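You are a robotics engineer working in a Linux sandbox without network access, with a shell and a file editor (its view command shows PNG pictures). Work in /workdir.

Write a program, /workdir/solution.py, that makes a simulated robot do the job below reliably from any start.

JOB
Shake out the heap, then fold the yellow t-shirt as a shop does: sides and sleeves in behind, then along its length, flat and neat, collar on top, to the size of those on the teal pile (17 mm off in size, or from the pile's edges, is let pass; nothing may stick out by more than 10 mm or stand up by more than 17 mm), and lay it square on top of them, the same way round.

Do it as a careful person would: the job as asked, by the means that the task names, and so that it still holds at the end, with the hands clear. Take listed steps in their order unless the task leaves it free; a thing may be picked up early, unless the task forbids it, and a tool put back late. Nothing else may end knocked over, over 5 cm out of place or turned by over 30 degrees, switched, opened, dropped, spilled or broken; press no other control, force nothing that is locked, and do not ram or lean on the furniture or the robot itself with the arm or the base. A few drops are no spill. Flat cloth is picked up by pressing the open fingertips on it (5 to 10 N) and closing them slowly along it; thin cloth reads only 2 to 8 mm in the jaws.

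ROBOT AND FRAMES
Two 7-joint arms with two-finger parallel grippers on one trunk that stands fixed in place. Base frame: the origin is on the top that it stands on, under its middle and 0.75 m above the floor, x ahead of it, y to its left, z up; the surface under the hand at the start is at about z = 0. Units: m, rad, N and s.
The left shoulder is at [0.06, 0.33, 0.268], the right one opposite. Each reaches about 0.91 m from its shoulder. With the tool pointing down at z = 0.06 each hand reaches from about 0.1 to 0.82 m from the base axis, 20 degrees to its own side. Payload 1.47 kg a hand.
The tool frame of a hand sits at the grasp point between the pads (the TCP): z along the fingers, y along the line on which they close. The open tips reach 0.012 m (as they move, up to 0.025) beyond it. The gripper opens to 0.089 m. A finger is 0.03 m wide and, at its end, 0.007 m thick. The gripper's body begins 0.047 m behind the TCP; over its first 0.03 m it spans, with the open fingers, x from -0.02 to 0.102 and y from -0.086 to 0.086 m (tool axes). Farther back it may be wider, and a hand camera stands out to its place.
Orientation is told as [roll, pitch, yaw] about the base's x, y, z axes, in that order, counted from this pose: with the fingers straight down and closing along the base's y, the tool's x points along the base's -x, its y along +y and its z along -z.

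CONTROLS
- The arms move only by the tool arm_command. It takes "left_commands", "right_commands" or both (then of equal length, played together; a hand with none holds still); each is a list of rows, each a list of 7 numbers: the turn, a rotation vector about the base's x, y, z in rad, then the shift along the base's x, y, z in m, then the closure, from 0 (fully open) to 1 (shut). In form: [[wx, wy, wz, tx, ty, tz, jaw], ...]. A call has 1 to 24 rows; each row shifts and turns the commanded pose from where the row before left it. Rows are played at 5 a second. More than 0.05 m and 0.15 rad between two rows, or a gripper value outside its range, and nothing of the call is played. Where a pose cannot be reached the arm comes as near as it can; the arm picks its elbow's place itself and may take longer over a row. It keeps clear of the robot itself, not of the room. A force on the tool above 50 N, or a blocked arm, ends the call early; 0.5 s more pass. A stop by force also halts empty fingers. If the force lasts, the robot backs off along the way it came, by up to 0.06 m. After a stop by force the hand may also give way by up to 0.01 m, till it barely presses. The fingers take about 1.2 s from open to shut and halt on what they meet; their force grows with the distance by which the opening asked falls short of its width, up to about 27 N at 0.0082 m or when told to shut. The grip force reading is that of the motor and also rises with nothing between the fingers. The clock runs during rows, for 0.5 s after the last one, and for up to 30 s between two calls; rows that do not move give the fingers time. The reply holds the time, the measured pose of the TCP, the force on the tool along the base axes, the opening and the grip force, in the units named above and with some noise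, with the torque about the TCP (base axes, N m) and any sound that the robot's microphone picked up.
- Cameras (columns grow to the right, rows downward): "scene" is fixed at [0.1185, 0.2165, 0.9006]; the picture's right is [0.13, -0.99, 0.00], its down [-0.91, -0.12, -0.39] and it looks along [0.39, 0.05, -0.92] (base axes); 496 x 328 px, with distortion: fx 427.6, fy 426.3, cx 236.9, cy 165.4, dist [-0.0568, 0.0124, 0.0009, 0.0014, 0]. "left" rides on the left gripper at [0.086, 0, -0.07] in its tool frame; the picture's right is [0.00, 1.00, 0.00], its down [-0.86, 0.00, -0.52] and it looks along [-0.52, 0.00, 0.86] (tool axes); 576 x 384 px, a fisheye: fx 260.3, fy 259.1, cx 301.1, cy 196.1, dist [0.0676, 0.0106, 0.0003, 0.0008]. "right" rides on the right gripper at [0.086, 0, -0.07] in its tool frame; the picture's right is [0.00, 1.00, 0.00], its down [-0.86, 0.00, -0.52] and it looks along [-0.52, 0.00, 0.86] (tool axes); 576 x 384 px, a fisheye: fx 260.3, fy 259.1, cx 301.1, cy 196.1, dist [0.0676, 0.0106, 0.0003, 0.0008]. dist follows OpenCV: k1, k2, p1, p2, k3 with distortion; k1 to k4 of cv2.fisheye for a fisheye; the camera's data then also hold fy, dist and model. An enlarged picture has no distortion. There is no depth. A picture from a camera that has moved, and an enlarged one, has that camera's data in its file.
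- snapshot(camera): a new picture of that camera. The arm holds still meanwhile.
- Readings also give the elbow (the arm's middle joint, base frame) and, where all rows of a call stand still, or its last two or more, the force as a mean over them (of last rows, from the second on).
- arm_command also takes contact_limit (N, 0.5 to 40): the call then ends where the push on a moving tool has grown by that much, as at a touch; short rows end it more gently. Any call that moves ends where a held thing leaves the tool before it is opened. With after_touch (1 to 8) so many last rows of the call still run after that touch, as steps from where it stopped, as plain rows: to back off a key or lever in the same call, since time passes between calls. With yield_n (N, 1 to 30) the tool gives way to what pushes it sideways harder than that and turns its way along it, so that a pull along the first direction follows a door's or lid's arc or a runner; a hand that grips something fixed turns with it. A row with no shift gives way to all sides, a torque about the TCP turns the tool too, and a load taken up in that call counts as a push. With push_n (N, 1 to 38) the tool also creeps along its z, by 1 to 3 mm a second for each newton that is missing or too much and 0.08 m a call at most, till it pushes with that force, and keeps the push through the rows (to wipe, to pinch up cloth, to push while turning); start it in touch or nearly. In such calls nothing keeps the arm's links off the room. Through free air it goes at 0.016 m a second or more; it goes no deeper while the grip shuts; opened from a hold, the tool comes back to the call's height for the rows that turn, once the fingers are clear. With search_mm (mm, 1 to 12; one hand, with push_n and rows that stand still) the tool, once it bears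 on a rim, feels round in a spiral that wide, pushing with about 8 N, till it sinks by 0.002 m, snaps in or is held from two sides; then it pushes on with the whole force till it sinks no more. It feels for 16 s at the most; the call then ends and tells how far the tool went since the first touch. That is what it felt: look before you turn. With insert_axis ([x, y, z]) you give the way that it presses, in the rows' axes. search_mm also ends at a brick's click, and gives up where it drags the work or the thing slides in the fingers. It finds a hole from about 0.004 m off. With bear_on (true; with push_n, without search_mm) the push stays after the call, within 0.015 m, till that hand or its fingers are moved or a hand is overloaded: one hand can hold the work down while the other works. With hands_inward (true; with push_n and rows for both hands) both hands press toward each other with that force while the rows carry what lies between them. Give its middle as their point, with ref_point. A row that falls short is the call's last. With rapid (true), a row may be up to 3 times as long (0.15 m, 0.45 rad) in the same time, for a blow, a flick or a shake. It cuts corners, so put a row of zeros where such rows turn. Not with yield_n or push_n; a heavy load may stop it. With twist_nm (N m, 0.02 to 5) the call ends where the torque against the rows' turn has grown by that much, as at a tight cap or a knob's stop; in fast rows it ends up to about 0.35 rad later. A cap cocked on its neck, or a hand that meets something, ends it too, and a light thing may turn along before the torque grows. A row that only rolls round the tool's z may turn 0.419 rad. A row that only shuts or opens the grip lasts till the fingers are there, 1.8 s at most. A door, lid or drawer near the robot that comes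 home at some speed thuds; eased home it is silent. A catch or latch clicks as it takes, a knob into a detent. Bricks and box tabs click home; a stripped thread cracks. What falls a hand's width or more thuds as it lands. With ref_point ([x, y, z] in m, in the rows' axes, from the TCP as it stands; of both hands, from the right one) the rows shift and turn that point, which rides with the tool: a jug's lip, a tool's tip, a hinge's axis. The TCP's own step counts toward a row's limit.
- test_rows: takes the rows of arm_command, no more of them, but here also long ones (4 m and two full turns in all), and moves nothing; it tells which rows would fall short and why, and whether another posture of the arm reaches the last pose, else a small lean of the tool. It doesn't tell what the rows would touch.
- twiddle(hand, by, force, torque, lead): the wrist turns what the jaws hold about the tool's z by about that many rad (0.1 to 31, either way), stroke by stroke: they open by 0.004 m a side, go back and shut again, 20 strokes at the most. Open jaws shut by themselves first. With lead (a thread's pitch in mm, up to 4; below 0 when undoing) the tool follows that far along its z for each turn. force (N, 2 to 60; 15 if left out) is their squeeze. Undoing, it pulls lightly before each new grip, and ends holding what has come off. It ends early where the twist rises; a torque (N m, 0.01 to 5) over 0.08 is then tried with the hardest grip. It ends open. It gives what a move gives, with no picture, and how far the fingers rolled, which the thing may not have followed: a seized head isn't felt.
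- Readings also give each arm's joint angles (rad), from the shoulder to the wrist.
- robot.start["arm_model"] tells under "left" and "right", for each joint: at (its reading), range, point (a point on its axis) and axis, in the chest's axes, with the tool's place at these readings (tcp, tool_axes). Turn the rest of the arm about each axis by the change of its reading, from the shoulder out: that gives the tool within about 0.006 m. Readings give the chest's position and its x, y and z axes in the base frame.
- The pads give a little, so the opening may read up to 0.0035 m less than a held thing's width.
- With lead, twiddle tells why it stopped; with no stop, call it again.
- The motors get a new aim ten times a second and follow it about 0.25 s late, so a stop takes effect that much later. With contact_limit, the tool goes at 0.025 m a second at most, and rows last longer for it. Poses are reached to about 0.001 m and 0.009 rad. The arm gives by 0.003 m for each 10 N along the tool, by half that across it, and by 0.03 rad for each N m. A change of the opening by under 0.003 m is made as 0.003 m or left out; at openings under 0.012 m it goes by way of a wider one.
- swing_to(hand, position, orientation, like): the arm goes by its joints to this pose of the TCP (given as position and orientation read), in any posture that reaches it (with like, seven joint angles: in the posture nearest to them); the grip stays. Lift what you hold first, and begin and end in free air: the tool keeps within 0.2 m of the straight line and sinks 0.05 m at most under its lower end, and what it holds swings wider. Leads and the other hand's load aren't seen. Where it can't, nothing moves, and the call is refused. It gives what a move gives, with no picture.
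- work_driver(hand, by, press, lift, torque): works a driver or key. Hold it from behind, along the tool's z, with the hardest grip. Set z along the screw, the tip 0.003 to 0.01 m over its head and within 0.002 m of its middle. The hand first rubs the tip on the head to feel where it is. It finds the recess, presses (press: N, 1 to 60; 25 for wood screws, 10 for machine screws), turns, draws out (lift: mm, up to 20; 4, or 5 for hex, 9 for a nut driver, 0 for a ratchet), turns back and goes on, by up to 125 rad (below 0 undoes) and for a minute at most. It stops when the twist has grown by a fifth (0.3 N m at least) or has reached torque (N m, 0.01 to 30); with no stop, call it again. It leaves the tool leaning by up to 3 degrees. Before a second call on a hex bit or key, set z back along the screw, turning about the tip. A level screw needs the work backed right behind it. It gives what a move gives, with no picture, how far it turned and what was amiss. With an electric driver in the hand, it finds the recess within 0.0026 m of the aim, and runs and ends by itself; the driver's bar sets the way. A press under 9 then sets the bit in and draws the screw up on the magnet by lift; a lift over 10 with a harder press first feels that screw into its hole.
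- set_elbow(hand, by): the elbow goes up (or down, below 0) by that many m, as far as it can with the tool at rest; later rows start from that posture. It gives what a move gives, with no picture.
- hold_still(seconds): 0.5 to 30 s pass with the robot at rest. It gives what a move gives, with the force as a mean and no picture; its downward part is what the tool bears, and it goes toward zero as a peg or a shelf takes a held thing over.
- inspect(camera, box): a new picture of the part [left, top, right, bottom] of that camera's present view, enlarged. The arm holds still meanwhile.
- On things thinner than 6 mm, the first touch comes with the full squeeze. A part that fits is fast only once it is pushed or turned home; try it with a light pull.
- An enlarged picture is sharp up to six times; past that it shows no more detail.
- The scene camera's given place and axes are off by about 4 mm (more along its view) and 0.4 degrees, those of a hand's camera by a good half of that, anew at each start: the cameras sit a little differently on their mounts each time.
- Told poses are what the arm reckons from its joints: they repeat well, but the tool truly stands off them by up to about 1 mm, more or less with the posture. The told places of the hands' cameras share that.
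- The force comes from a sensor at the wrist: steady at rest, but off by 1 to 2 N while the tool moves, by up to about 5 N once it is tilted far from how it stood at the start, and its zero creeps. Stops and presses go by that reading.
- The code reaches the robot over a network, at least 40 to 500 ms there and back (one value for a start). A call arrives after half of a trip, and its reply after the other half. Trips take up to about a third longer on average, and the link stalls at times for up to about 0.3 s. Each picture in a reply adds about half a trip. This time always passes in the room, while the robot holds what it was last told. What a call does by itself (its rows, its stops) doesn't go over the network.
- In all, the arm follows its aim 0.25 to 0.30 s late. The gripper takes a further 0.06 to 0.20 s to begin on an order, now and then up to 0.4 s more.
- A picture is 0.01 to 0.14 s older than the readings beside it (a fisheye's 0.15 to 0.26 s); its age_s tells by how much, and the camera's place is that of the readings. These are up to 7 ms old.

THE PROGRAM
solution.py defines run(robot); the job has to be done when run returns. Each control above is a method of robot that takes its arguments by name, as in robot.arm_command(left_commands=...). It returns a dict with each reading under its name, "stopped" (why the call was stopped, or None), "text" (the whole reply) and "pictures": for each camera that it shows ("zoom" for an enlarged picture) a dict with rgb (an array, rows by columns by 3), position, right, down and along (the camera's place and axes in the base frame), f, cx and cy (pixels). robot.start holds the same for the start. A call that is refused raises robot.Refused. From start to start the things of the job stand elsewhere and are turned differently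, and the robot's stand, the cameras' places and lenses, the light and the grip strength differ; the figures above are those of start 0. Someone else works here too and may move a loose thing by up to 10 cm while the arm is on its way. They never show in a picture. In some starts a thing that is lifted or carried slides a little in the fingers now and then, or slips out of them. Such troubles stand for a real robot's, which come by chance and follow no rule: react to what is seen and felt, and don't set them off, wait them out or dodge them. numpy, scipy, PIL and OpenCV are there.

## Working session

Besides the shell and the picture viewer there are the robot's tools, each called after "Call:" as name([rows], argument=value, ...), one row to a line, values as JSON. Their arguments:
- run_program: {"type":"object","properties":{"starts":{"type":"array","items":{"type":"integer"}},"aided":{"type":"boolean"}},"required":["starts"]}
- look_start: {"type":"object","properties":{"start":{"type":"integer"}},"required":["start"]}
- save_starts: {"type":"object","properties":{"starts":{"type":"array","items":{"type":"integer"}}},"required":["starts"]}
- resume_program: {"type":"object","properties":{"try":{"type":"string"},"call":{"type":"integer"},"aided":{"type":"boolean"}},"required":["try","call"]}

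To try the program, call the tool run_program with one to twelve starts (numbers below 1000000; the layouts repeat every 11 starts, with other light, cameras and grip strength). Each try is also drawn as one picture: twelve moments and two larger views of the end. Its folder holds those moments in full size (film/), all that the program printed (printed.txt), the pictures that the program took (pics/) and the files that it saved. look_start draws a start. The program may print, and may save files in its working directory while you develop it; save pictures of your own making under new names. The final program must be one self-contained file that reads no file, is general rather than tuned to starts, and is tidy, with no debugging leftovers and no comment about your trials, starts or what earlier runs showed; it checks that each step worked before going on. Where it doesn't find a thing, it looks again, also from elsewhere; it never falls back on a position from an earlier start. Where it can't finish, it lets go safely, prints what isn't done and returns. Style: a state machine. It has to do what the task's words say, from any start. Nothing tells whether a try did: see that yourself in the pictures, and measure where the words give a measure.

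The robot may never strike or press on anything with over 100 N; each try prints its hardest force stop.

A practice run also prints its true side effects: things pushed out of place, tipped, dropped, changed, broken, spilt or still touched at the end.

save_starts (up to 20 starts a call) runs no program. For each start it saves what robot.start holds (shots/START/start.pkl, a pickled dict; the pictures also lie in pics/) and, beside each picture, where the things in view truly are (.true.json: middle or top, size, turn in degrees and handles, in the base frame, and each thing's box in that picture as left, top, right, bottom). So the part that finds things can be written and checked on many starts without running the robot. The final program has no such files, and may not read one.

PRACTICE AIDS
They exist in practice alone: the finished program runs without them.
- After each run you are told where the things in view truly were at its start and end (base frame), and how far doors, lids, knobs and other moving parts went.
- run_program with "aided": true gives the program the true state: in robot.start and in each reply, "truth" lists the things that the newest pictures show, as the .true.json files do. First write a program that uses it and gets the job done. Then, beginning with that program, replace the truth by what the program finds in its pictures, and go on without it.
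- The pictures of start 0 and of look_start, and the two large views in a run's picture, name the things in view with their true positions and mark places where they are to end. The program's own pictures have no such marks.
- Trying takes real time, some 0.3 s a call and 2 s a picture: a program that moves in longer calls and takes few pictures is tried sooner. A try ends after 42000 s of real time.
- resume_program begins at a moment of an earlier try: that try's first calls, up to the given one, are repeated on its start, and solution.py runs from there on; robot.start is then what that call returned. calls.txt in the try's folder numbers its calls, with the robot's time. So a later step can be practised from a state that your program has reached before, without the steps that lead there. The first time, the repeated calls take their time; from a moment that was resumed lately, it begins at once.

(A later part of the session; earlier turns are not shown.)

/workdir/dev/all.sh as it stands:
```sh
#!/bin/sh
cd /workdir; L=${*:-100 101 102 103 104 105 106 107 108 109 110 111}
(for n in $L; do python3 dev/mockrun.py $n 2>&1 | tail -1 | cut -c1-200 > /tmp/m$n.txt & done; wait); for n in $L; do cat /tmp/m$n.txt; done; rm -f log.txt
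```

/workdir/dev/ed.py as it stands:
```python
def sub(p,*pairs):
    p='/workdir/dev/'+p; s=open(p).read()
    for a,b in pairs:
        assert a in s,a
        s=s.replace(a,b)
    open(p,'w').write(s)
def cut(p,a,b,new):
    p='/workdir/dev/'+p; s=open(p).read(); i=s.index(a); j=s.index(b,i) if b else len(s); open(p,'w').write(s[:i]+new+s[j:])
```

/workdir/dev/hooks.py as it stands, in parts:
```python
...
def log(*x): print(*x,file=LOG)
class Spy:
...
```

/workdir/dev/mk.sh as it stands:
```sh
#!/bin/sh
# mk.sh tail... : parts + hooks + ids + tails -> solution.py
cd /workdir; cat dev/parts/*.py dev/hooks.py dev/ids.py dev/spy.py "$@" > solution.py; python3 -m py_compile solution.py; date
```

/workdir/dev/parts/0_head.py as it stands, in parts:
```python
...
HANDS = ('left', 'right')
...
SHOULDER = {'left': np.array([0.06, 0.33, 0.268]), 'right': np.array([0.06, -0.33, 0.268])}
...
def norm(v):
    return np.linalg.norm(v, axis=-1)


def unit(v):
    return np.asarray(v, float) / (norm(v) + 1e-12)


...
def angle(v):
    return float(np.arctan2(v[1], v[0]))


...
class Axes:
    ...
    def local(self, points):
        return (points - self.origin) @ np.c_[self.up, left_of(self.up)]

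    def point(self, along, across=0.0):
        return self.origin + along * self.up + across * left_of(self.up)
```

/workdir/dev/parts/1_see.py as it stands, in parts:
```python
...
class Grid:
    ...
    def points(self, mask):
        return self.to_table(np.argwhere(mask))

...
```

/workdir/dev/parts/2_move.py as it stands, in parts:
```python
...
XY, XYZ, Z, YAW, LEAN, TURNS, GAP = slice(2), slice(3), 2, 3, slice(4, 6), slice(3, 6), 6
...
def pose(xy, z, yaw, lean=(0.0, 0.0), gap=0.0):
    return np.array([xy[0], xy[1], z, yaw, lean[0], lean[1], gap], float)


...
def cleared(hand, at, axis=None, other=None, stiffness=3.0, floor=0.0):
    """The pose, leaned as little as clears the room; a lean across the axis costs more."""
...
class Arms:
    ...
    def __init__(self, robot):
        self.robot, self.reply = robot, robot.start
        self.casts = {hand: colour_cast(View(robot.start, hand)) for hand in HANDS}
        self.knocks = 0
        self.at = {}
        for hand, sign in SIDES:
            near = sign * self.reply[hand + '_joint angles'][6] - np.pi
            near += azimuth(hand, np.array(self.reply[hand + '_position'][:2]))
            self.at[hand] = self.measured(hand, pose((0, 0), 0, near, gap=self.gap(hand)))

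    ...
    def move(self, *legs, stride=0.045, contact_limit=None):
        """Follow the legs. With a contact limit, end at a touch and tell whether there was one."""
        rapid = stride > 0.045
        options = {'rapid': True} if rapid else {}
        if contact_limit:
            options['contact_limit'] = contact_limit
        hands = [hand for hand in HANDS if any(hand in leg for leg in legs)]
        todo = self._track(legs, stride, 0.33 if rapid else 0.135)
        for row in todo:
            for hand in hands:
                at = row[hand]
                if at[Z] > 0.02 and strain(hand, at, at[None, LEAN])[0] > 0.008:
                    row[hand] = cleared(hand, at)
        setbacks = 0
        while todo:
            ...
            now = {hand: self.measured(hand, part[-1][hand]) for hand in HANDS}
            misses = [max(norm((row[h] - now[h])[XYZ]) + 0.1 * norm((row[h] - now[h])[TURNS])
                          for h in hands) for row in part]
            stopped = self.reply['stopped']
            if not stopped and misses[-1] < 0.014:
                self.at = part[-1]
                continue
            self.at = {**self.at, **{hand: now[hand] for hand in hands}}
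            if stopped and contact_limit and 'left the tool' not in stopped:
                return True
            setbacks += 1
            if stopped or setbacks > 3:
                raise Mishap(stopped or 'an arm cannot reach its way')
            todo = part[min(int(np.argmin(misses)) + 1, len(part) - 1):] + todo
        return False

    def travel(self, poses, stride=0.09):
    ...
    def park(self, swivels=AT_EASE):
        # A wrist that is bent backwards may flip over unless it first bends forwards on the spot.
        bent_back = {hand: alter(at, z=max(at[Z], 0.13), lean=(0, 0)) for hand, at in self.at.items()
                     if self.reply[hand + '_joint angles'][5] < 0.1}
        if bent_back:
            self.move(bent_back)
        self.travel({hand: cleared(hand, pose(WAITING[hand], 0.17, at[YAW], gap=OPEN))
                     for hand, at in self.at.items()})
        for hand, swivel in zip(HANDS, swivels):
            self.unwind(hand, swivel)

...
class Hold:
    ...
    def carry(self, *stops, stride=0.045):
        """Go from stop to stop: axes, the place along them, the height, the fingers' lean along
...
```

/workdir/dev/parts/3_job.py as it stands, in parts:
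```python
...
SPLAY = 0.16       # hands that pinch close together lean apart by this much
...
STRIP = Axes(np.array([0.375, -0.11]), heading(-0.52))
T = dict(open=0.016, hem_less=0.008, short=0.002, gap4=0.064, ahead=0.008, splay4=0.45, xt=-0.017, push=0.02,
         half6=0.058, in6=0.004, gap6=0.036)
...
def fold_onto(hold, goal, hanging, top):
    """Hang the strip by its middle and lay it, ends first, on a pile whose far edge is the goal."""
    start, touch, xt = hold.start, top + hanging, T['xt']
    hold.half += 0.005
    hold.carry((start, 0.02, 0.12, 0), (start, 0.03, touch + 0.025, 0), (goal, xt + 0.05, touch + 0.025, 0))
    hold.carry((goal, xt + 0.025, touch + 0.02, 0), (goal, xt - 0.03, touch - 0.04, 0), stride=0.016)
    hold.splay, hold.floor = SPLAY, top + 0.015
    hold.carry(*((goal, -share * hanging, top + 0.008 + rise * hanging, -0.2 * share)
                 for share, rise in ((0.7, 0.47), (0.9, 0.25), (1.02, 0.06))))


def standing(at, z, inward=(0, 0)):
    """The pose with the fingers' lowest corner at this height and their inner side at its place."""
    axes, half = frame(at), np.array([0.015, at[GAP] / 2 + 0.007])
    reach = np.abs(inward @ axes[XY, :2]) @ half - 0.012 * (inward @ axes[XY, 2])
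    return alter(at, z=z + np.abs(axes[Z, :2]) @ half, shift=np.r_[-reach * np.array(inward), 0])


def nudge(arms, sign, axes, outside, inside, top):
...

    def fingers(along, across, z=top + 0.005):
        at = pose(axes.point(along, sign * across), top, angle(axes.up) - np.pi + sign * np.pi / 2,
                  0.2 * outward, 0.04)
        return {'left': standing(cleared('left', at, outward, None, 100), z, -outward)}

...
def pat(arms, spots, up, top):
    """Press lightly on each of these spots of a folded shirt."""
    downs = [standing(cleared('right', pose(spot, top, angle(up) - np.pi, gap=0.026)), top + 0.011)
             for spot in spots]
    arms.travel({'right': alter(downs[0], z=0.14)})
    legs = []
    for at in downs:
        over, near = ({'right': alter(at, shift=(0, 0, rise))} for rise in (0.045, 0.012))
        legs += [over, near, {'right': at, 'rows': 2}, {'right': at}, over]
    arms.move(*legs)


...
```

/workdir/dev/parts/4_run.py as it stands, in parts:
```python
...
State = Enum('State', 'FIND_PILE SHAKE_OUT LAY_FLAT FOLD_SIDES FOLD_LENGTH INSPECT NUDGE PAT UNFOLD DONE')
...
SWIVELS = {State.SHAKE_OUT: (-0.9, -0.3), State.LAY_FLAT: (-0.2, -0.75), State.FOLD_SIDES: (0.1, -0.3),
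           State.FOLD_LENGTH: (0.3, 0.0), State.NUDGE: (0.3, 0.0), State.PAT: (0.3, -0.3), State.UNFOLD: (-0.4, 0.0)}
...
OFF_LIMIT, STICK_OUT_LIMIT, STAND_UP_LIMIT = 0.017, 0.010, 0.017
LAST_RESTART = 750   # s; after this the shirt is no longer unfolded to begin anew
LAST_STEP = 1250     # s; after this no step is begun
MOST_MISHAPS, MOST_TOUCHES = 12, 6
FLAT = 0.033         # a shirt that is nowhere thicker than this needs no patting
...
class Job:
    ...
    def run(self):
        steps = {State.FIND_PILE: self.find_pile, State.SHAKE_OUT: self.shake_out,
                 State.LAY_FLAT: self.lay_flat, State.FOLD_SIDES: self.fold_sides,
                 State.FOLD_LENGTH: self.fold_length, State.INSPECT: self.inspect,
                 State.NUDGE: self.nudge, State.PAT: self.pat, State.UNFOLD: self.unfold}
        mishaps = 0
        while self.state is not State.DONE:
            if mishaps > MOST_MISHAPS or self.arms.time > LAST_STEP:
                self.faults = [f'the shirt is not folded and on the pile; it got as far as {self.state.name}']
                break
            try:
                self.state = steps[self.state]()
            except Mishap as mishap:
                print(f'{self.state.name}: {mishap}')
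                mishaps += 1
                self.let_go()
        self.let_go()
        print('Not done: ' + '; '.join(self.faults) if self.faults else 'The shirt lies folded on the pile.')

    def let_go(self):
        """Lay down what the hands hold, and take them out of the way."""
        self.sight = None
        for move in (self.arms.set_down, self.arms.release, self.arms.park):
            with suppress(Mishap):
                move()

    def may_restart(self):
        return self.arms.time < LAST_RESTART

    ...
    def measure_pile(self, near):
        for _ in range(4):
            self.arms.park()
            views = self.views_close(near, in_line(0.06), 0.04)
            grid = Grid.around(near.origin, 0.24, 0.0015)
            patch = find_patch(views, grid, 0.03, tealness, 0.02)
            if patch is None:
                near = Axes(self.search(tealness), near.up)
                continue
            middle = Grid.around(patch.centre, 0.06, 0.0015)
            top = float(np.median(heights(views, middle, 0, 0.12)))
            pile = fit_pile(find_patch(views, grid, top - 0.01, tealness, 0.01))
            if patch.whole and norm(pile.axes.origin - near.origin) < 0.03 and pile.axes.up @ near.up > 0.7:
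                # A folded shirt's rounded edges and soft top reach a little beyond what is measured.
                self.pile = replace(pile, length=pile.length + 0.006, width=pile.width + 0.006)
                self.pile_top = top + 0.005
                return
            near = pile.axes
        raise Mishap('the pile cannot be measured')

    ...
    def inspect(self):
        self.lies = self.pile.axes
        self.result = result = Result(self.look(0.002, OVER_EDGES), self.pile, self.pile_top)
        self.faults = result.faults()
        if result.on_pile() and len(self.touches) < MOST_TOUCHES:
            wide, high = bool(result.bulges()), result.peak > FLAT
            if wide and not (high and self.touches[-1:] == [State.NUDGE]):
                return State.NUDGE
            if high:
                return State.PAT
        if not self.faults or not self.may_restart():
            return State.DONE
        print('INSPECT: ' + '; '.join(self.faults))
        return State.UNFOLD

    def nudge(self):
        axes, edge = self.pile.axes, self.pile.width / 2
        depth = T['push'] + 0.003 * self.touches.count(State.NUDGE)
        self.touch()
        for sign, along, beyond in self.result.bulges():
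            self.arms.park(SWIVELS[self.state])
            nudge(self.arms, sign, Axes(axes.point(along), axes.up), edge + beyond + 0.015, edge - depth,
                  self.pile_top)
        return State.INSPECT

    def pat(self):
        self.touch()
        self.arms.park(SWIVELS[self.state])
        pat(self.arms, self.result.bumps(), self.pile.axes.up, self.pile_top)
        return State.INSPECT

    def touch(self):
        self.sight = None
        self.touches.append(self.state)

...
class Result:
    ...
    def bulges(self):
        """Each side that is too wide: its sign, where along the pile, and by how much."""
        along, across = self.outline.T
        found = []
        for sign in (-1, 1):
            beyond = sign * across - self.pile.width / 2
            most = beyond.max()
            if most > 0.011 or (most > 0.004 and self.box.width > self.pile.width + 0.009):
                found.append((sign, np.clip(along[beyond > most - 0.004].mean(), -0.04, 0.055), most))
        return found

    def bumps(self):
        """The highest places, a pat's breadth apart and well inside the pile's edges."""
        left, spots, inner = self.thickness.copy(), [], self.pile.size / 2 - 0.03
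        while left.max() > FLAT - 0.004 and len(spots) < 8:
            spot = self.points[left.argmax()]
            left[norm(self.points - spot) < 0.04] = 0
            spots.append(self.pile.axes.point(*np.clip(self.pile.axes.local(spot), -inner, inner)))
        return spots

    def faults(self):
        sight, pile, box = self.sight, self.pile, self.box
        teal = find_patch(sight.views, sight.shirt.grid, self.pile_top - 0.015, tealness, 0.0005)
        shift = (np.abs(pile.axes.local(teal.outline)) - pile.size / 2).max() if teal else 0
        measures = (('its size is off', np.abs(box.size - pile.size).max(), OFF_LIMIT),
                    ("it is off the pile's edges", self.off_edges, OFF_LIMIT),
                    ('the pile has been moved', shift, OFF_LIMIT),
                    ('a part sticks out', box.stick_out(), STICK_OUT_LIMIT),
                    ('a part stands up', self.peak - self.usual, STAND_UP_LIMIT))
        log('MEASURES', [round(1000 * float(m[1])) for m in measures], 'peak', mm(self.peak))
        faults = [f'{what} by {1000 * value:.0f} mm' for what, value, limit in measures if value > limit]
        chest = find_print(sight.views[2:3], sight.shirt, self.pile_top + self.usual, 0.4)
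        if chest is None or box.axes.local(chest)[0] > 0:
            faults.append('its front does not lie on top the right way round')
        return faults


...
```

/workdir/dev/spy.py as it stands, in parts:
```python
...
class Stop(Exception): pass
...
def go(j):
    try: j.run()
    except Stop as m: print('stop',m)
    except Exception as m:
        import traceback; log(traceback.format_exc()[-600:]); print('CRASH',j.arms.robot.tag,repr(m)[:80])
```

```bash
cd /workdir/dev; grep -h MISHAP ../runs/0{18,19,20,21,22,23,24}_*/log.txt | sed 's/[0-9.]\+/N/g' | cut -c1-150 | sort | uniq -c | sort -rn | head; cat > /tmp/e.py <<'E'
import sys; sys.path.insert(0,'/workdir/dev')
from ed import *
sub('parts/2_move.py',
("        self.knocks = 0\n","        self.knocks, self.wary = 0, False   # after a knock the hands feel their way until they are parked\n"),
("""        rapid = stride > 0.045
        options = {'rapid': True} if rapid else {}
        if contact_limit:
            options['contact_limit'] = contact_limit
""","""        rapid = stride > 0.045 and not self.wary
        options = {'rapid': True} if rapid else {}
        if contact_limit or self.wary:
            options['contact_limit'] = contact_limit or 20.0
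"""),
("""            if stopped and contact_limit and 'left the tool' not in stopped:
                return True
""","""            if stopped and 'left the tool' not in stopped:
                if contact_limit:
                    return
                self.knocks, self.wary = self.knocks + 1, True
"""),
("""len(part) - 1):] + todo
        return False
""","""len(part) - 1):] + todo
"""),
("Follow the legs. With a contact limit, end at a touch and tell whether there was one.","Follow the legs; with a contact limit, only as far as a touch."),
("""                     for hand, at in self.at.items()})
        for hand, swivel in zip(HANDS, swivels):""","""                     for hand, at in self.at.items()})
        self.wary = False
        for hand, swivel in zip(HANDS, swivels):"""))
sub('parts/3_job.py',
("T = dict(open=0.016, hem_less=0.008, short=0.002, gap4=0.064, ahead=0.008, splay4=0.45,","T = dict(open=0.021, hem_less=0.008, short=0.003, gap4=0.064, ahead=0.003, splay4=0.55, fade=(0.55, 0.35),"),
("""    hold.splay, hold.floor = SPLAY, top + 0.015
    hold.carry(*((goal, -share * hanging, top + 0.008 + rise * hanging, -0.2 * share)
                 for share, rise in ((0.7, 0.47), (0.9, 0.25), (1.02, 0.06))))
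""","""    hold.floor = top + 0.015
    for share, rise, splay in ((0.7, 0.47, T['fade'][0]), (0.9, 0.25, T['fade'][1]), (1.02, 0.06, SPLAY)):
        hold.splay = splay
        hold.carry((goal, -share * hanging, top + 0.008 + rise * hanging, -0.2 * share))
"""),
("z=top + 0.005):","z=top + 0.0075):"),
("""    downs = [standing(cleared('right', pose(spot, top, angle(up) - np.pi, gap=0.026)), top + 0.011)
             for spot in spots]
""","""    def fingers(spot):
        # The wrist leans away from the other arm's shoulder.
        shoulder = SHOULDER['left'][XY] - spot
        lean = np.clip((0.22 - norm(shoulder)) / 0.2, 0, 0.3)
        at = pose(spot, top, angle(up) - np.pi, lean * unit(shoulder), 0.026 - 0.05 * lean)
        return standing(cleared('right', at), top + 0.011)

    downs = [fingers(spot) for spot in sorted(spots, key=lambda spot: -norm(SHOULDER['left'][XY] - spot))]
"""))
sub('parts/4_run.py',
("MOST_MISHAPS, MOST_TOUCHES = 12, 6","MOST_MISHAPS, MOST_KNOCKS, MOST_TOUCHES = 12, 3, 8"),
("if mishaps > MOST_MISHAPS or self.arms.time > LAST_STEP:","if mishaps > MOST_MISHAPS or self.arms.knocks > MOST_KNOCKS or self.arms.time > LAST_STEP:"),
("""                mishaps += 1
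                self.let_go()
""","""                mishaps += 1
                self.let_go()
                if self.state in (State.NUDGE, State.PAT):
                    self.state = State.INSPECT
"""),
("length=pile.length + 0.006, width=pile.width + 0.006","length=pile.length + 0.007, width=pile.width + 0.005"),
("bool(result.bulges()), result.peak > FLAT","bool(result.bulges()), result.peak > FLAT or State.PAT not in self.touches"),
("        if not self.faults or not self.may_restart():\n","        if not result.faults(DOUBT) or not self.may_restart():\n"),
("LAST_RESTART =","DOUBT = 0.004        # a measure must be past its limit by this much for the shirt to be folded anew\nLAST_RESTART ="),
("""        self.touch()
        self.arms.park(SWIVELS[self.state])
        pat(self.arms, self.result.bumps(), self.pile.axes.up, self.pile_top)
""","""        spots = self.result.bumps([] if State.PAT in self.touches else self.result.fold_corners())
        self.touch()
        self.arms.park(SWIVELS[self.state])
        pat(self.arms, spots, self.pile.axes.up, self.pile_top)
"""),
("self.box.width > self.pile.width + 0.009","self.box.width > self.pile.width + 0.011"),
("if most > 0.011 or","if most > 0.012 or"),
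("    def faults(self):","    def faults(self, margin=0.0):"),
("for what, value, limit in measures if value > limit]","for what, value, limit in measures\n                  if value > limit + margin]"),
("        log('MEASURES',","        if not margin: log('MEASURES',"))
cut('parts/4_run.py',"    def bumps(self):","    def faults(",'''    def fold_corners(self):
        """Where the hands have let go of the fold, which leaves it arched."""
        along = max(self.outline[:, 0].min() + 0.02, 0.018 - self.pile.length / 2)
        return [self.pile.axes.point(along, sign * (self.pile.width / 2 - 0.03)) for sign in (-1, 1)]

    def bumps(self, given):
        """The given places and the highest others, a pat's breadth apart and inside the pile's edges."""
        left, spots, inner = self.thickness.copy(), list(given), self.pile.size / 2 - [0.022, 0.03]
        for spot in given:
            left[norm(self.points - spot) < 0.03] = 0
        while left.max() > FLAT - 0.004 and len(spots) < 9:
            spot = self.points[left.argmax()]
            left[norm(self.points - spot) < 0.04] = 0
            spots.append(self.pile.axes.point(*np.clip(self.pile.axes.local(spot), -inner, inner)))
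        return spots

''')
E
python3 /tmp/e.py; cat fake.py; cat mockrun.py; cat ids.py | cut -c1-200
```

```text
     33 MISHAP an arm cannot reach its way
     14 MISHAP a pinch has missed the cloth
      4 MISHAP stopped in row N (left hand): the force on the tool passed its limit at N N (the readings are from after the stop); the commanded pose is now t
      3 MISHAP the cloth has slipped out of a hand
      2 MISHAP stopped in row N (left hand): the arm was blocked (arm near the other arm); the commanded pose is now the measured one
      1 MISHAP the shirt has been moved
      1 MISHAP stopped in row N (right hand): the held thing left the tool; the commanded pose is now the measured one
      1 MISHAP stopped in row N (left hand): the held thing left the tool; the commanded pose is now the measured one
      1 MISHAP stopped in row N (left hand): the force on the tool passed its limit at N N (the readings are from after the stop) (hand on the other arm); the
"""run the tail on the mock with faked perception, to catch typos"""
import sys; sys.path.insert(0,'dev')
from mock import *
from tp import load,pics,runs
g={'__name__':'__main__'}; exec(open('solution.py').read(),g); A=np.array
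def poly(ax,P,chest=None):
    ax=Ax(ax.origin+rng.normal(0,0.012,2),hd(g['angle'](ax.up)+rng.normal(0,0.06))); G=g['Grid'](*g['TABLE']); import cv2; m=np.zeros(G.shape,np.uint8); Q=A([ax.point(*p) for p in P]); cv2.fillPoly(m,[np.round((G.corner-Q)/G.cell)[:,::-1].astype(np.int32)],1)
    return g['Sight']([],g['Patch'].largest(G,m>0,np.ones(G.shape,bool),0.004),None if chest is None else ax.point(chest))
Ax=g['Axes']; hd=g['heading']; rect=lambda l,w:[(-l/2,-w/2),(l/2,-w/2),(l/2,w/2),(-l/2,w/2)]
tee=[(0,-.16),(.27,-.16),(.29,-.245),(.42,-.17),(.43,0),(.42,.17),(.29,.245),(.27,.16),(0,.16)]
def behold(j,v,z):
    t=j.arms.robot.tag; L=j.lies; c=j.clear_of_pile
    return {'shake':lambda:poly(Ax(A([.48,.28]),hd(.5)),[(-.12,0),(0,-.08),(.12,0),(0,.08)]) if L.origin[1]>0 else poly(c(g['SPREAD']),tee,.26),
      'flat':lambda:poly(c(Ax(A([.34,-.29]),hd(0))),[(0,-.16),(.27,-.245),(.3,0),(.27,.245),(0,.16)],.26),'sides':lambda:poly(c(g['SPREAD']),tee,.26),
      'length':lambda:poly(L,rect(.435,.18),.04)}.get(t,lambda:poly(j.pile.axes,[(-.112,-.09),(.04,-.105),(.112,-.09),(.112,.09),(.04,.105),(-.112,.09)] if len(j.touches)<3 else rect(.224,.188),-.06))()
def mp(j,near):
    j.arms.park(); j.views_close(near,g['in_line'](.06),.04); P=[t for t in j.arms.robot.start['truth'] if t['name'].startswith('folded')][0]
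    j.pile=g['fit_box'](poly(Ax(A(P['centre'][:2])+eval(os.environ.get('DP','0')),hd(np.radians(P['yaw']+90))),rect(.226,.186)).shirt,hd(0)); j.pile_top=.041
g['Job'].behold=behold; g['Job'].measure_pile=mp; g['Job'].has_moved=lambda *a:False; g['Job'].search=lambda j,c:A([.48,.28]) if c is g['yellowness'] else A([.2,.08])
RC=[0]
def _rel(v,s,b):
    RC[0]+=1; P=s.grid.points(s.mask)[::20]; return P,(.02+rng.random(len(P))*.02 if RC[0]%3 else np.full(len(P),.02))
g['relief']=_rel; g['find_print']=lambda v,s,*a:s.centre-[.05,0]; g['find_patch']=lambda *a:None
_t=g['Hold'].tauten; g['Hold'].tauten=lambda h,most,ease:_t(h,max(.245-h.half,.001) if most>.1 else .002,ease)
import io,contextlib,os
exec(os.environ.get('X',''),g)
exec(open('dev/fake.py').read())
for n in map(int,sys.argv[1:]):
    rng=np.random.default_rng(n); m=Mock(n,False); W={}; S=g['Spy'].__init__
    def init(s,r): S(s,r); m.spy=s
    g['Spy'].__init__=init; ac=m.arm_command
    def cmd(**k):
        c=len(m.warn); r=ac(**k)
        for _,w in m.warn[c:]:
            for a,v in w.items(): W[m.spy.tag+' '+a]=min(v,W.get(m.spy.tag+' '+a,9))
        return r
    m.arm_command=cmd; g['run'](m); g['Spy'].__init__=S
    print(n,'%.0f sw %.3f'%(m.t,m.swing),*['%s %.3f;'%(k,v) for k,v in W.items() if v<(0.1 if ' j' in k else -0.01 if 'unreach' in k else 0)][:5],flush=True)
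IDS={3: [0.3468, 0.4429, 0.3423], 108: [0.364, 0.5276, 0.321], 102: [0.4143, 0.5103, 0.3483], 106: [0.3683, 0.5241, 0.3043], 8: [0.3927, 0.4073, 0.2711], 5: [0.379, 0.5167, 0.3238], 17: [0.369, 0.5242
def which(robot): return min(IDS,key=lambda i:np.linalg.norm(np.array(IDS[i])-robot.start["left_position"]))
```

```bash
cd /workdir; cat > dev/m10.py <<'E'
class J(Dev):
    def may_restart(s): return False
    def before(s,tag):
        if s.arms.time>620: raise Stop('time')
def run(robot):
    i=int(round(robot.start['left_position'][0]*1e4))%2
    T.update((dict(),dict(fade=(SPLAY,SPLAY)))[i])
    log('variant',i,T); go(J(Spy(robot)))
E
sh dev/mk.sh dev/m10.py; sh dev/all.sh; python3 dev/lay.py 100 101 102 104 107 111; rm -f log.txt
```

```text
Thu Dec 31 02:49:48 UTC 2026
100 420 sw 0.064 nudge left f2 ownbase -0.007;
101 343 sw 0.064
102 356 sw 0.066
103 447 sw 0.073 shake arms fore/wrist -0.002; shake arms fore/axis -0.002;
104 361 sw 0.065
105 444 sw 0.065
106 443 sw 0.067
107 361 sw 0.064
108 446 sw 0.067
109 417 sw 0.070
110 467 sw 0.065
111 450 sw 0.065 nudge left f2 ownbase -0.007;
100 length l -8#1; nudge l 9#0;
101
102
104 length l 14#1;
107
111 length l -6#1; nudge l 5#0;
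```

```bash
cd /workdir; V=1 python3 dev/lay.py 100 | tail -22; grep -h variant log.txt | cut -c1-20; rm -f log.txt
```

```text
 l [37 98] z168 lean(-0.34 -0.47) yaw -4.80 d132#1 r [ 24 -62] z168 lean(-0.02 0.55) yaw -4.80 d137#2
 l [ 15 100] z154 lean(-0.46 -0.43) yaw -4.80 d107#1 r [  1 -60] z154 lean(-0.06 0.56) yaw -4.80 d125#2
 l [ -7 102] z141 lean(-0.59 -0.39) yaw -4.80 d82#1 r [-21 -58] z141 lean(-0.09 0.56) yaw -4.80 d112#1
 l [-20 103] z126 lean(-0.65 -0.32) yaw -4.80 d62#1 r [-34 -57] z126 lean(-0.11 0.49) yaw -4.80 d99#1
 l [-33 104] z112 lean(-0.71 -0.26) yaw -4.80 d42#1 r [-47 -56] z112 lean(-0.13 0.43) yaw -4.80 d86#1
 l [-46 105] z98 lean(-0.77 -0.19) yaw -4.80 d22#1 r [-60 -54] z98 lean(-0.15 0.36) yaw -4.80 d72#1
 l [-52 106] z88 lean(-0.74 -0.08) yaw -4.80 d15#1 r [-65 -54] z88 lean(-0.16 0.32) yaw -4.80 d64#1
 l [-58 106] z79 lean(-0.71 0.03) yaw -4.80 d8#1 r [-71 -53] z79 lean(-0.17 0.27) yaw -4.80 d55#1
 l [-63 107] z70 lean(-0.68 0.14) yaw -4.80 d0#1 r [-77 -53] z70 lean(-0.18 0.22) yaw -4.80 d46#1
 l [-69 107] z61 lean(-0.65 0.25) yaw -4.80 d-8#1 r [-83 -52] z61 lean(-0.19 0.18) yaw -4.80 d37#1
 l [-69 107] z61 lean(-0.65 0.25) yaw -4.79 d-7#1 r [-83 -52] z61 lean(-0.19 0.18) yaw -4.79 d37#1
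 l [-69 107] z61 lean(-0.65 0.25) yaw -4.80 d-8#1 r [-83 -52] z61 lean(-0.19 0.18) yaw -4.80 d37#1
 l [-69 107] z61 lean(-0.65 0.25) yaw -4.79 d-7#1 r [-83 -52] z61 lean(-0.19 0.18) yaw -4.79 d37#1
 l [-69 107] z61 lean(-0.65 0.25) yaw -4.80 d-8#1 r [-83 -52] z61 lean(-0.19 0.18) yaw -4.80 d37#1
 l [-77 108] z66 lean(-0.65 0.25) yaw -4.80 d-3#1 r [-90 -52] z66 lean(-0.19 0.18) yaw -4.80 d42#1
 l [-84 109] z71 lean(-0.65 0.25) yaw -4.80 d2#1 r [-98 -51] z71 lean(-0.19 0.18) yaw -4.80 d47#1
 l [-92 109] z76 lean(-0.69 0.31) yaw -4.80 d2#1 r [-105  -51] z76 lean(-0.19 0.18) yaw -4.80 d52#1
 l [-99 110] z81 lean(-0.69 0.31) yaw -4.80 d7#1 r [-113  -50] z81 lean(-0.19 0.18) yaw -4.80 d57#1
 l [-89 106] z97 lean(-0.65 0.25) yaw -4.80 d29#1 r [-110  -53] z100 lean(-0.19 0.18) yaw -4.80 d77#1
 l [-79 102] z113 lean(-0.65 0.25) yaw -4.80 d45#1 r [-107  -56] z120 lean(-0.19 0.18) yaw -4.80 d96#1
 l [-69  98] z129 lean(-0.65 0.25) yaw -4.80 d61#1 r [-103  -59] z139 lean(-0.19 0.18) yaw -4.80 d115#1
100 length l -8#1; nudge l 9#0;
variant 0 {'open': 0
```

Call:
run_program(starts=[112,113,114,115,116,117,118,119,120,121,122,123], aided=true)

```text
start 112: the program ran to its end; ended at 354 s after 218 calls; force stops 0; side effects: none; picture: runs/027_start112/film.png
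truly, at the start (base frame, m): yellow t-shirt middle [0.495, 0.302, 0.032], its own corners (two of the hem, then the upper outer ends) [[0.503, 0.38, 0.001], [0.499, 0.308, 0.001], [0.389, 0.269, 0.001], [0.58, 0.343, 0.001]], the middle of its top edge [0.459, 0.223, 0.005], 21% lying open; folded teal t-shirt middle [0.206, 0.067, 0.031], turned -76.0 degrees; folded teal t-shirt middle [0.212, 0.07, 0.01], turned -76.0 degrees
truly, at the end (base frame, m): yellow t-shirt middle [0.198, 0.063, 0.053], its own corners (two of the hem, then the upper outer ends) [[0.257, 0.111, 0.056], [0.298, 0.034, 0.046], [0.22, 0.062, 0.048], [0.254, 0.073, 0.061]], the middle of its top edge [0.312, 0.081, 0.043], 29% lying open; folded teal t-shirt middle [0.206, 0.067, 0.031], turned -76.0 degrees; folded teal t-shirt middle [0.212, 0.07, 0.01], turned -76.0 degrees; green tea towel middle [0.338, -0.809, 0.021], its own corners [[0.424, -0.912, 0.007], [0.305, -0.827, 0.001], [0.236, -0.726, 0.035], [0.451, -0.847, 0.018]], 19% lying open
The shirt lies folded on the pile.

start 113: the program ran to its end; ended at 624 s after 313 calls; force stops 0; side effects: none; picture: runs/027_start113/film.png
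truly, at the start (base frame, m): yellow t-shirt middle [0.467, 0.27, 0.032], its own corners (two of the hem, then the upper outer ends) [[0.433, 0.342, 0.001], [0.468, 0.277, 0.001], [0.393, 0.187, 0.001], [0.518, 0.349, 0.001]], the middle of its top edge [0.477, 0.184, 0.005], 20% lying open; folded teal t-shirt middle [0.21, 0.049, 0.031], turned -60.0 degrees; folded teal t-shirt middle [0.214, 0.046, 0.01], turned -60.0 degrees; cookie stamp block middle [0.625, 0.02, 0.632], turned -90.0 degrees
truly, at the end (base frame, m): yellow t-shirt middle [0.21, 0.05, 0.053], its own corners (two of the hem, then the upper outer ends) [[0.263, 0.108, 0.046], [0.254, 0.03, 0.043], [0.308, 0.046, 0.047], [0.235, 0.05, 0.057]], the middle of its top edge [0.304, 0.118, 0.042], 30% lying open
stop time

start 114: the program ran to its end; ended at 266 s after 161 calls; force stops 0; side effects: none; picture: runs/027_start114/film.png
truly, at the start (base frame, m): yellow t-shirt middle [0.501, 0.291, 0.032], its own corners (two of the hem, then the upper outer ends) [[0.516, 0.369, 0.001], [0.506, 0.296, 0.001], [0.394, 0.267, 0.001], [0.589, 0.325, 0.001]], the middle of its top edge [0.459, 0.215, 0.005], 21% lying open; folded teal t-shirt middle [0.235, 0.075, 0.031], turned -57.0 degrees; folded teal t-shirt middle [0.238, 0.073, 0.01], turned -57.0 degrees
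truly, at the end (base frame, m): yellow t-shirt middle [0.226, 0.07, 0.054], its own corners (two of the hem, then the upper outer ends) [[0.262, 0.133, 0.053], [0.305, 0.067, 0.049], [0.25, 0.11, 0.049], [0.296, 0.064, 0.061]], the middle of its top edge [0.324, 0.141, 0.043], 29% lying open; folded teal t-shirt middle [0.235, 0.075, 0.031], turned -56.0 degrees; folded teal t-shirt middle [0.238, 0.073, 0.01], turned -57.0 degrees; green tea towel middle [0.338, -0.809, 0.021], its own corners [[0.424, -0.912, 0.007], [0.305, -0.827, 0.001], [0.236, -0.726, 0.035], [0.451, -0.847, 0.018]], 19% lying open
The shirt lies folded on the pile.

start 115: the program ran to its end; ended at 523 s after 296 calls; force stops 0; side effects: none; picture: runs/027_start115/film.png
truly, at the start (base frame, m): yellow t-shirt middle [0.501, 0.26, 0.032], its own corners (two of the hem, then the upper outer ends) [[0.527, 0.335, 0.001], [0.507, 0.265, 0.001], [0.391, 0.251, 0.001], [0.593, 0.282, 0.001]], the middle of its top edge [0.449, 0.191, 0.005], 20% lying open; folded teal t-shirt middle [0.228, 0.081, 0.031], turned -90.0 degrees; folded teal t-shirt middle [0.233, 0.08, 0.01], turned -90.0 degrees
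truly, at the end (base frame, m): yellow t-shirt middle [0.216, 0.081, 0.054], its own corners (two of the hem, then the upper outer ends) [[0.312, 0.105, 0.05], [0.301, 0.029, 0.046], [0.268, 0.077, 0.05], [0.236, 0.042, 0.07]], the middle of its top edge [0.328, 0.094, 0.046], 27% lying open; folded teal t-shirt middle [0.228, 0.082, 0.031], turned -90.0 degrees; folded teal t-shirt middle [0.233, 0.08, 0.01], turned -90.0 degrees; green tea towel middle [0.339, -0.809, 0.021], its own corners [[0.424, -0.912, 0.007], [0.305, -0.827, 0.001], [0.237, -0.726, 0.035], [0.452, -0.847, 0.018]], 19% lying open
Not done: a part stands up by 20 mm

start 116: the program ran to its end; ended at 308 s after 189 calls; force stops 0; side effects: none; picture: runs/027_start116/film.png
truly, at the start (base frame, m): yellow t-shirt middle [0.441, 0.341, 0.032], its own corners (two of the hem, then the upper outer ends) [[0.449, 0.419, 0.001], [0.445, 0.347, 0.001], [0.335, 0.308, 0.001], [0.525, 0.382, 0.001]], the middle of its top edge [0.405, 0.261, 0.005], 21% lying open; folded teal t-shirt middle [0.199, 0.102, 0.031], turned -101.0 degrees; folded teal t-shirt middle [0.203, 0.093, 0.01], turned -101.0 degrees
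truly, at the end (base frame, m): yellow t-shirt middle [0.182, 0.105, 0.054], its own corners (two of the hem, then the upper outer ends) [[0.292, 0.126, 0.051], [0.228, 0.019, 0.044], [0.201, 0.066, 0.055], [0.21, 0.048, 0.065]], the middle of its top edge [0.299, 0.099, 0.043], 28% lying open; folded teal t-shirt middle [0.199, 0.102, 0.031], turned -101.0 degrees; folded teal t-shirt middle [0.203, 0.093, 0.01], turned -101.0 degrees; green tea towel middle [0.288, -0.759, 0.021], its own corners [[0.374, -0.862, 0.007], [0.255, -0.777, 0.001], [0.186, -0.676, 0.035], [0.401, -0.797, 0.018]], 19% lying open
The shirt lies folded on the pile.

start 117: the program ran to its end; ended at 388 s after 234 calls; force stops 0; side effects: none; picture: runs/027_start117/film.png
truly, at the start (base frame, m): yellow t-shirt middle [0.52, 0.322, 0.032], its own corners (two of the hem, then the upper outer ends) [[0.505, 0.4, 0.001], [0.522, 0.33, 0.001], [0.428, 0.261, 0.001], [0.589, 0.387, 0.001]], the middle of its top edge [0.508, 0.236, 0.005], 20% lying open; folded teal t-shirt middle [0.214, 0.094, 0.031], turned -76.0 degrees; folded teal t-shirt middle [0.219, 0.098, 0.01], turned -76.0 degrees; letter tray middle [0.625, 0.29, 0.614], turned -90.0 degrees
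truly, at the end (base frame, m): yellow t-shirt middle [0.2, 0.091, 0.053], its own corners (two of the hem, then the upper outer ends) [[0.282, 0.138, 0.045], [0.29, 0.05, 0.048], [0.246, 0.116, 0.053], [0.263, 0.076, 0.063]], the middle of its top edge [0.307, 0.128, 0.043], 28% lying open; folded teal t-shirt middle [0.214, 0.094, 0.031], turned -76.0 degrees; folded teal t-shirt middle [0.219, 0.098, 0.01], turned -76.0 degrees; green tea towel middle [0.339, -0.809, 0.021], its own corners [[0.424, -0.912, 0.007], [0.305, -0.827, 0.001], [0.237, -0.726, 0.035], [0.452, -0.847, 0.018]], 19% lying open
The shirt lies folded on the pile.

start 118: the program ran to its end; ended at 536 s after 329 calls; force stops 0; side effects: none; picture: runs/027_start118/film.png
truly, at the start (base frame, m): yellow t-shirt middle [0.46, 0.289, 0.032], its own corners (two of the hem, then the upper outer ends) [[0.453, 0.368, 0.001], [0.464, 0.296, 0.001], [0.363, 0.237, 0.001], [0.536, 0.346, 0.001]], the middle of its top edge [0.44, 0.205, 0.005], 21% lying open; cookie stamp block middle [0.625, 0.02, 0.632], turned -90.0 degrees; letter v tile middle [0.575, 0.192, 0.626], turned -90.0 degrees; letter e tile middle [0.575, 0.241, 0.626], turned -90.0 degrees; letter e tile middle [0.575, 0.388, 0.626], turned -90.0 degrees; letter a tile middle [0.575, 0.339, 0.626], turned -90.0 degrees; letter m tile middle [0.575, 0.29, 0.626], turned -90.0 degrees; folded teal t-shirt middle [0.2, 0.062, 0.031], turned -76.0 degrees; letter tray middle [0.625, 0.29, 0.614], turned -90.0 degrees; folded teal t-shirt middle [0.206, 0.066, 0.01], turned -76.0 degrees
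truly, at the end (base frame, m): yellow t-shirt middle [0.195, 0.063, 0.054], its own corners (two of the hem, then the upper outer ends) [[0.252, 0.097, 0.043], [0.275, 0.027, 0.045], [0.233, 0.079, 0.05], [0.27, 0.082, 0.05]], the middle of its top edge [0.316, 0.08, 0.044], 29% lying open; folded teal t-shirt middle [0.2, 0.062, 0.031], turned -76.0 degrees; folded teal t-shirt middle [0.206, 0.066, 0.01], turned -76.0 degrees; letter v tile middle [0.575, 0.192, 0.626], turned -90.0 degrees; green tea towel middle [0.338, -0.809, 0.021], its own corners [[0.424, -0.912, 0.007], [0.305, -0.827, 0.001], [0.236, -0.726, 0.035], [0.451, -0.847, 0.018]], 19% lying open; letter e tile middle [0.575, 0.241, 0.626], turned -90.0 degrees
Not done: its size is off by 17 mm

start 119: the program ran to its end; ended at 414 s after 220 calls; force stops 0; side effects: none; picture: runs/027_start119/film.png
truly, at the start (base frame, m): yellow t-shirt middle [0.498, 0.285, 0.032], its own corners (two of the hem, then the upper outer ends) [[0.499, 0.364, 0.001], [0.502, 0.291, 0.001], [0.396, 0.242, 0.001], [0.578, 0.334, 0.001]], the middle of its top edge [0.47, 0.202, 0.005], 20% lying open; folded teal t-shirt middle [0.229, 0.044, 0.031], turned -79.0 degrees; cookie stamp block middle [0.625, 0.02, 0.632], turned -90.0 degrees; letter v tile middle [0.575, 0.192, 0.626], turned -90.0 degrees; letter e tile middle [0.575, 0.388, 0.626], turned -90.0 degrees; folded teal t-shirt middle [0.235, 0.049, 0.01], turned -79.0 degrees; letter e tile middle [0.575, 0.241, 0.626], turned -90.0 degrees; letter a tile middle [0.575, 0.339, 0.626], turned -90.0 degrees; letter m tile middle [0.575, 0.29, 0.626], turned -90.0 degrees; letter tray middle [0.625, 0.29, 0.614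], turned -90.0 degrees
truly, at the end (base frame, m): yellow t-shirt middle [0.221, 0.046, 0.054], its own corners (two of the hem, then the upper outer ends) [[0.306, 0.105, 0.049], [0.315, 0.024, 0.047], [0.261, 0.071, 0.047], [0.269, 0.032, 0.062]], the middle of its top edge [0.334, 0.069, 0.043], 28% lying open; folded teal t-shirt middle [0.229, 0.044, 0.031], turned -79.0 degrees; folded teal t-shirt middle [0.235, 0.049, 0.01], turned -79.0 degrees; letter v tile middle [0.575, 0.192, 0.626], turned -90.0 degrees; green tea towel middle [0.339, -0.809, 0.021], its own corners [[0.424, -0.912, 0.007], [0.305, -0.827, 0.001], [0.237, -0.726, 0.035], [0.452, -0.847, 0.018]], 19% lying open; letter e tile middle [0.575, 0.241, 0.626], turned -90.0 degrees
The shirt lies folded on the pile.

start 120: the program ran to its end; ended at 450 s after 222 calls; force stops 0; side effects: none; picture: runs/027_start120/film.png
truly, at the start (base frame, m): yellow t-shirt middle [0.51, 0.271, 0.032], its own corners (two of the hem, then the upper outer ends) [[0.51, 0.35, 0.001], [0.514, 0.277, 0.001], [0.409, 0.226, 0.001], [0.59, 0.321, 0.001]], the middle of its top edge [0.483, 0.188, 0.005], 21% lying open; folded teal t-shirt middle [0.258, 0.041, 0.031], turned -121.0 degrees; folded teal t-shirt middle [0.258, 0.042, 0.01], turned -121.0 degrees
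truly, at the end (base frame, m): yellow t-shirt middle [0.246, 0.048, 0.055], its own corners (two of the hem, then the upper outer ends) [[0.329, 0.033, 0.046], [0.267, -0.055, 0.063], [0.273, 0.007, 0.046], [0.248, -0.008, 0.063]], the middle of its top edge [0.355, 0.002, 0.043], 28% lying open; folded teal t-shirt middle [0.258, 0.041, 0.031], turned -121.0 degrees; folded teal t-shirt middle [0.258, 0.042, 0.01], turned -121.0 degrees; green tea towel middle [0.338, -0.809, 0.021], its own corners [[0.424, -0.912, 0.007], [0.305, -0.827, 0.001], [0.236, -0.726, 0.035], [0.451, -0.847, 0.018]], 19% lying open
The shirt lies folded on the pile.

start 121: the program ran to its end; ended at 521 s after 315 calls; force stops 0; side effects: none; picture: runs/027_start121/film.png
truly, at the start (base frame, m): yellow t-shirt middle [0.442, 0.292, 0.032], its own corners (two of the hem, then the upper outer ends) [[0.461, 0.369, 0.001], [0.447, 0.297, 0.001], [0.333, 0.274, 0.001], [0.532, 0.321, 0.001]], the middle of its top edge [0.395, 0.218, 0.005], 21% lying open; folded teal t-shirt middle [0.214, 0.06, 0.031], turned -91.0 degrees; folded teal t-shirt middle [0.218, 0.058, 0.01], turned -91.0 degrees; letter v tile middle [0.575, 0.192, 0.626], turned -90.0 degrees; letter tray middle [0.625, 0.29, 0.614], turned -90.0 degrees
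truly, at the end (base frame, m): yellow t-shirt middle [0.21, 0.059, 0.053], its own corners (two of the hem, then the upper outer ends) [[0.267, 0.091, 0.046], [0.27, -0.014, 0.044], [0.283, 0.051, 0.044], [0.259, 0.033, 0.06]], the middle of its top edge [0.335, 0.075, 0.04], 31% lying open; folded teal t-shirt middle [0.214, 0.06, 0.031], turned -91.0 degrees; folded teal t-shirt middle [0.218, 0.058, 0.01], turned -91.0 degrees; letter v tile middle [0.575, 0.192, 0.626], turned -90.0 degrees; green tea towel middle [0.339, -0.809, 0.021], its own corners [[0.424, -0.912, 0.007], [0.305, -0.827, 0.001], [0.237, -0.726, 0.035], [0.452, -0.847, 0.018]], 19% lying open
Not done: its size is off by 21 mm; it is off the pile's edges by 19 mm

start 122: the program ran to its end; ended at 306 s after 191 calls; force stops 0; side effects: none; picture: runs/027_start122/film.png
truly, at the start (base frame, m): yellow t-shirt middle [0.497, 0.276, 0.032], its own corners (two of the hem, then the upper outer ends) [[0.491, 0.355, 0.001], [0.501, 0.283, 0.001], [0.4, 0.224, 0.001], [0.573, 0.333, 0.001]], the middle of its top edge [0.477, 0.192, 0.005], 21% lying open; folded teal t-shirt middle [0.2, 0.133, 0.031], turned -78.0 degrees; folded teal t-shirt middle [0.206, 0.139, 0.01], turned -78.0 degrees
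truly, at the end (base frame, m): yellow t-shirt middle [0.178, 0.13, 0.054], its own corners (two of the hem, then the upper outer ends) [[0.261, 0.179, 0.054], [0.263, 0.097, 0.048], [0.221, 0.117, 0.051], [0.24, 0.094, 0.063]], the middle of its top edge [0.291, 0.166, 0.043], 27% lying open; folded teal t-shirt middle [0.2, 0.133, 0.031], turned -78.0 degrees; folded teal t-shirt middle [0.206, 0.139, 0.01], turned -78.0 degrees; green tea towel middle [0.338, -0.809, 0.021], its own corners [[0.424, -0.912, 0.007], [0.305, -0.827, 0.001], [0.236, -0.726, 0.035], [0.451, -0.847, 0.018]], 19% lying open
The shirt lies folded on the pile.

start 123: the program ran to its end; ended at 376 s after 202 calls; force stops 0; side effects: none; picture: runs/027_start123/film.png
truly, at the start (base frame, m): yellow t-shirt middle [0.495, 0.302, 0.032], its own corners (two of the hem, then the upper outer ends) [[0.503, 0.38, 0.001], [0.499, 0.308, 0.001], [0.389, 0.269, 0.001], [0.58, 0.343, 0.001]], the middle of its top edge [0.459, 0.223, 0.005], 21% lying open; folded teal t-shirt middle [0.206, 0.067, 0.031], turned -76.0 degrees; folded teal t-shirt middle [0.212, 0.07, 0.01], turned -76.0 degrees; letter e tile middle [0.575, 0.241, 0.626], turned -90.0 degrees; letter a tile middle [0.575, 0.339, 0.626], turned -90.0 degrees
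truly, at the end (base frame, m): yellow t-shirt middle [0.196, 0.062, 0.053], its own corners (two of the hem, then the upper outer ends) [[0.276, 0.129, 0.047], [0.289, 0.025, 0.046], [0.228, 0.068, 0.047], [0.242, 0.023, 0.059]], the middle of its top edge [0.307, 0.097, 0.043], 28% lying open; folded teal t-shirt middle [0.206, 0.067, 0.031], turned -76.0 degrees; folded teal t-shirt middle [0.212, 0.07, 0.01], turned -76.0 degrees; green tea towel middle [0.338, -0.809, 0.021], its own corners [[0.424, -0.912, 0.007], [0.305, -0.827, 0.001], [0.236, -0.726, 0.035], [0.451, -0.847, 0.018]], 19% lying open; letter e tile middle [0.575, 0.241, 0.626], turned -90.0 degrees
The shirt lies folded on the pile.
```

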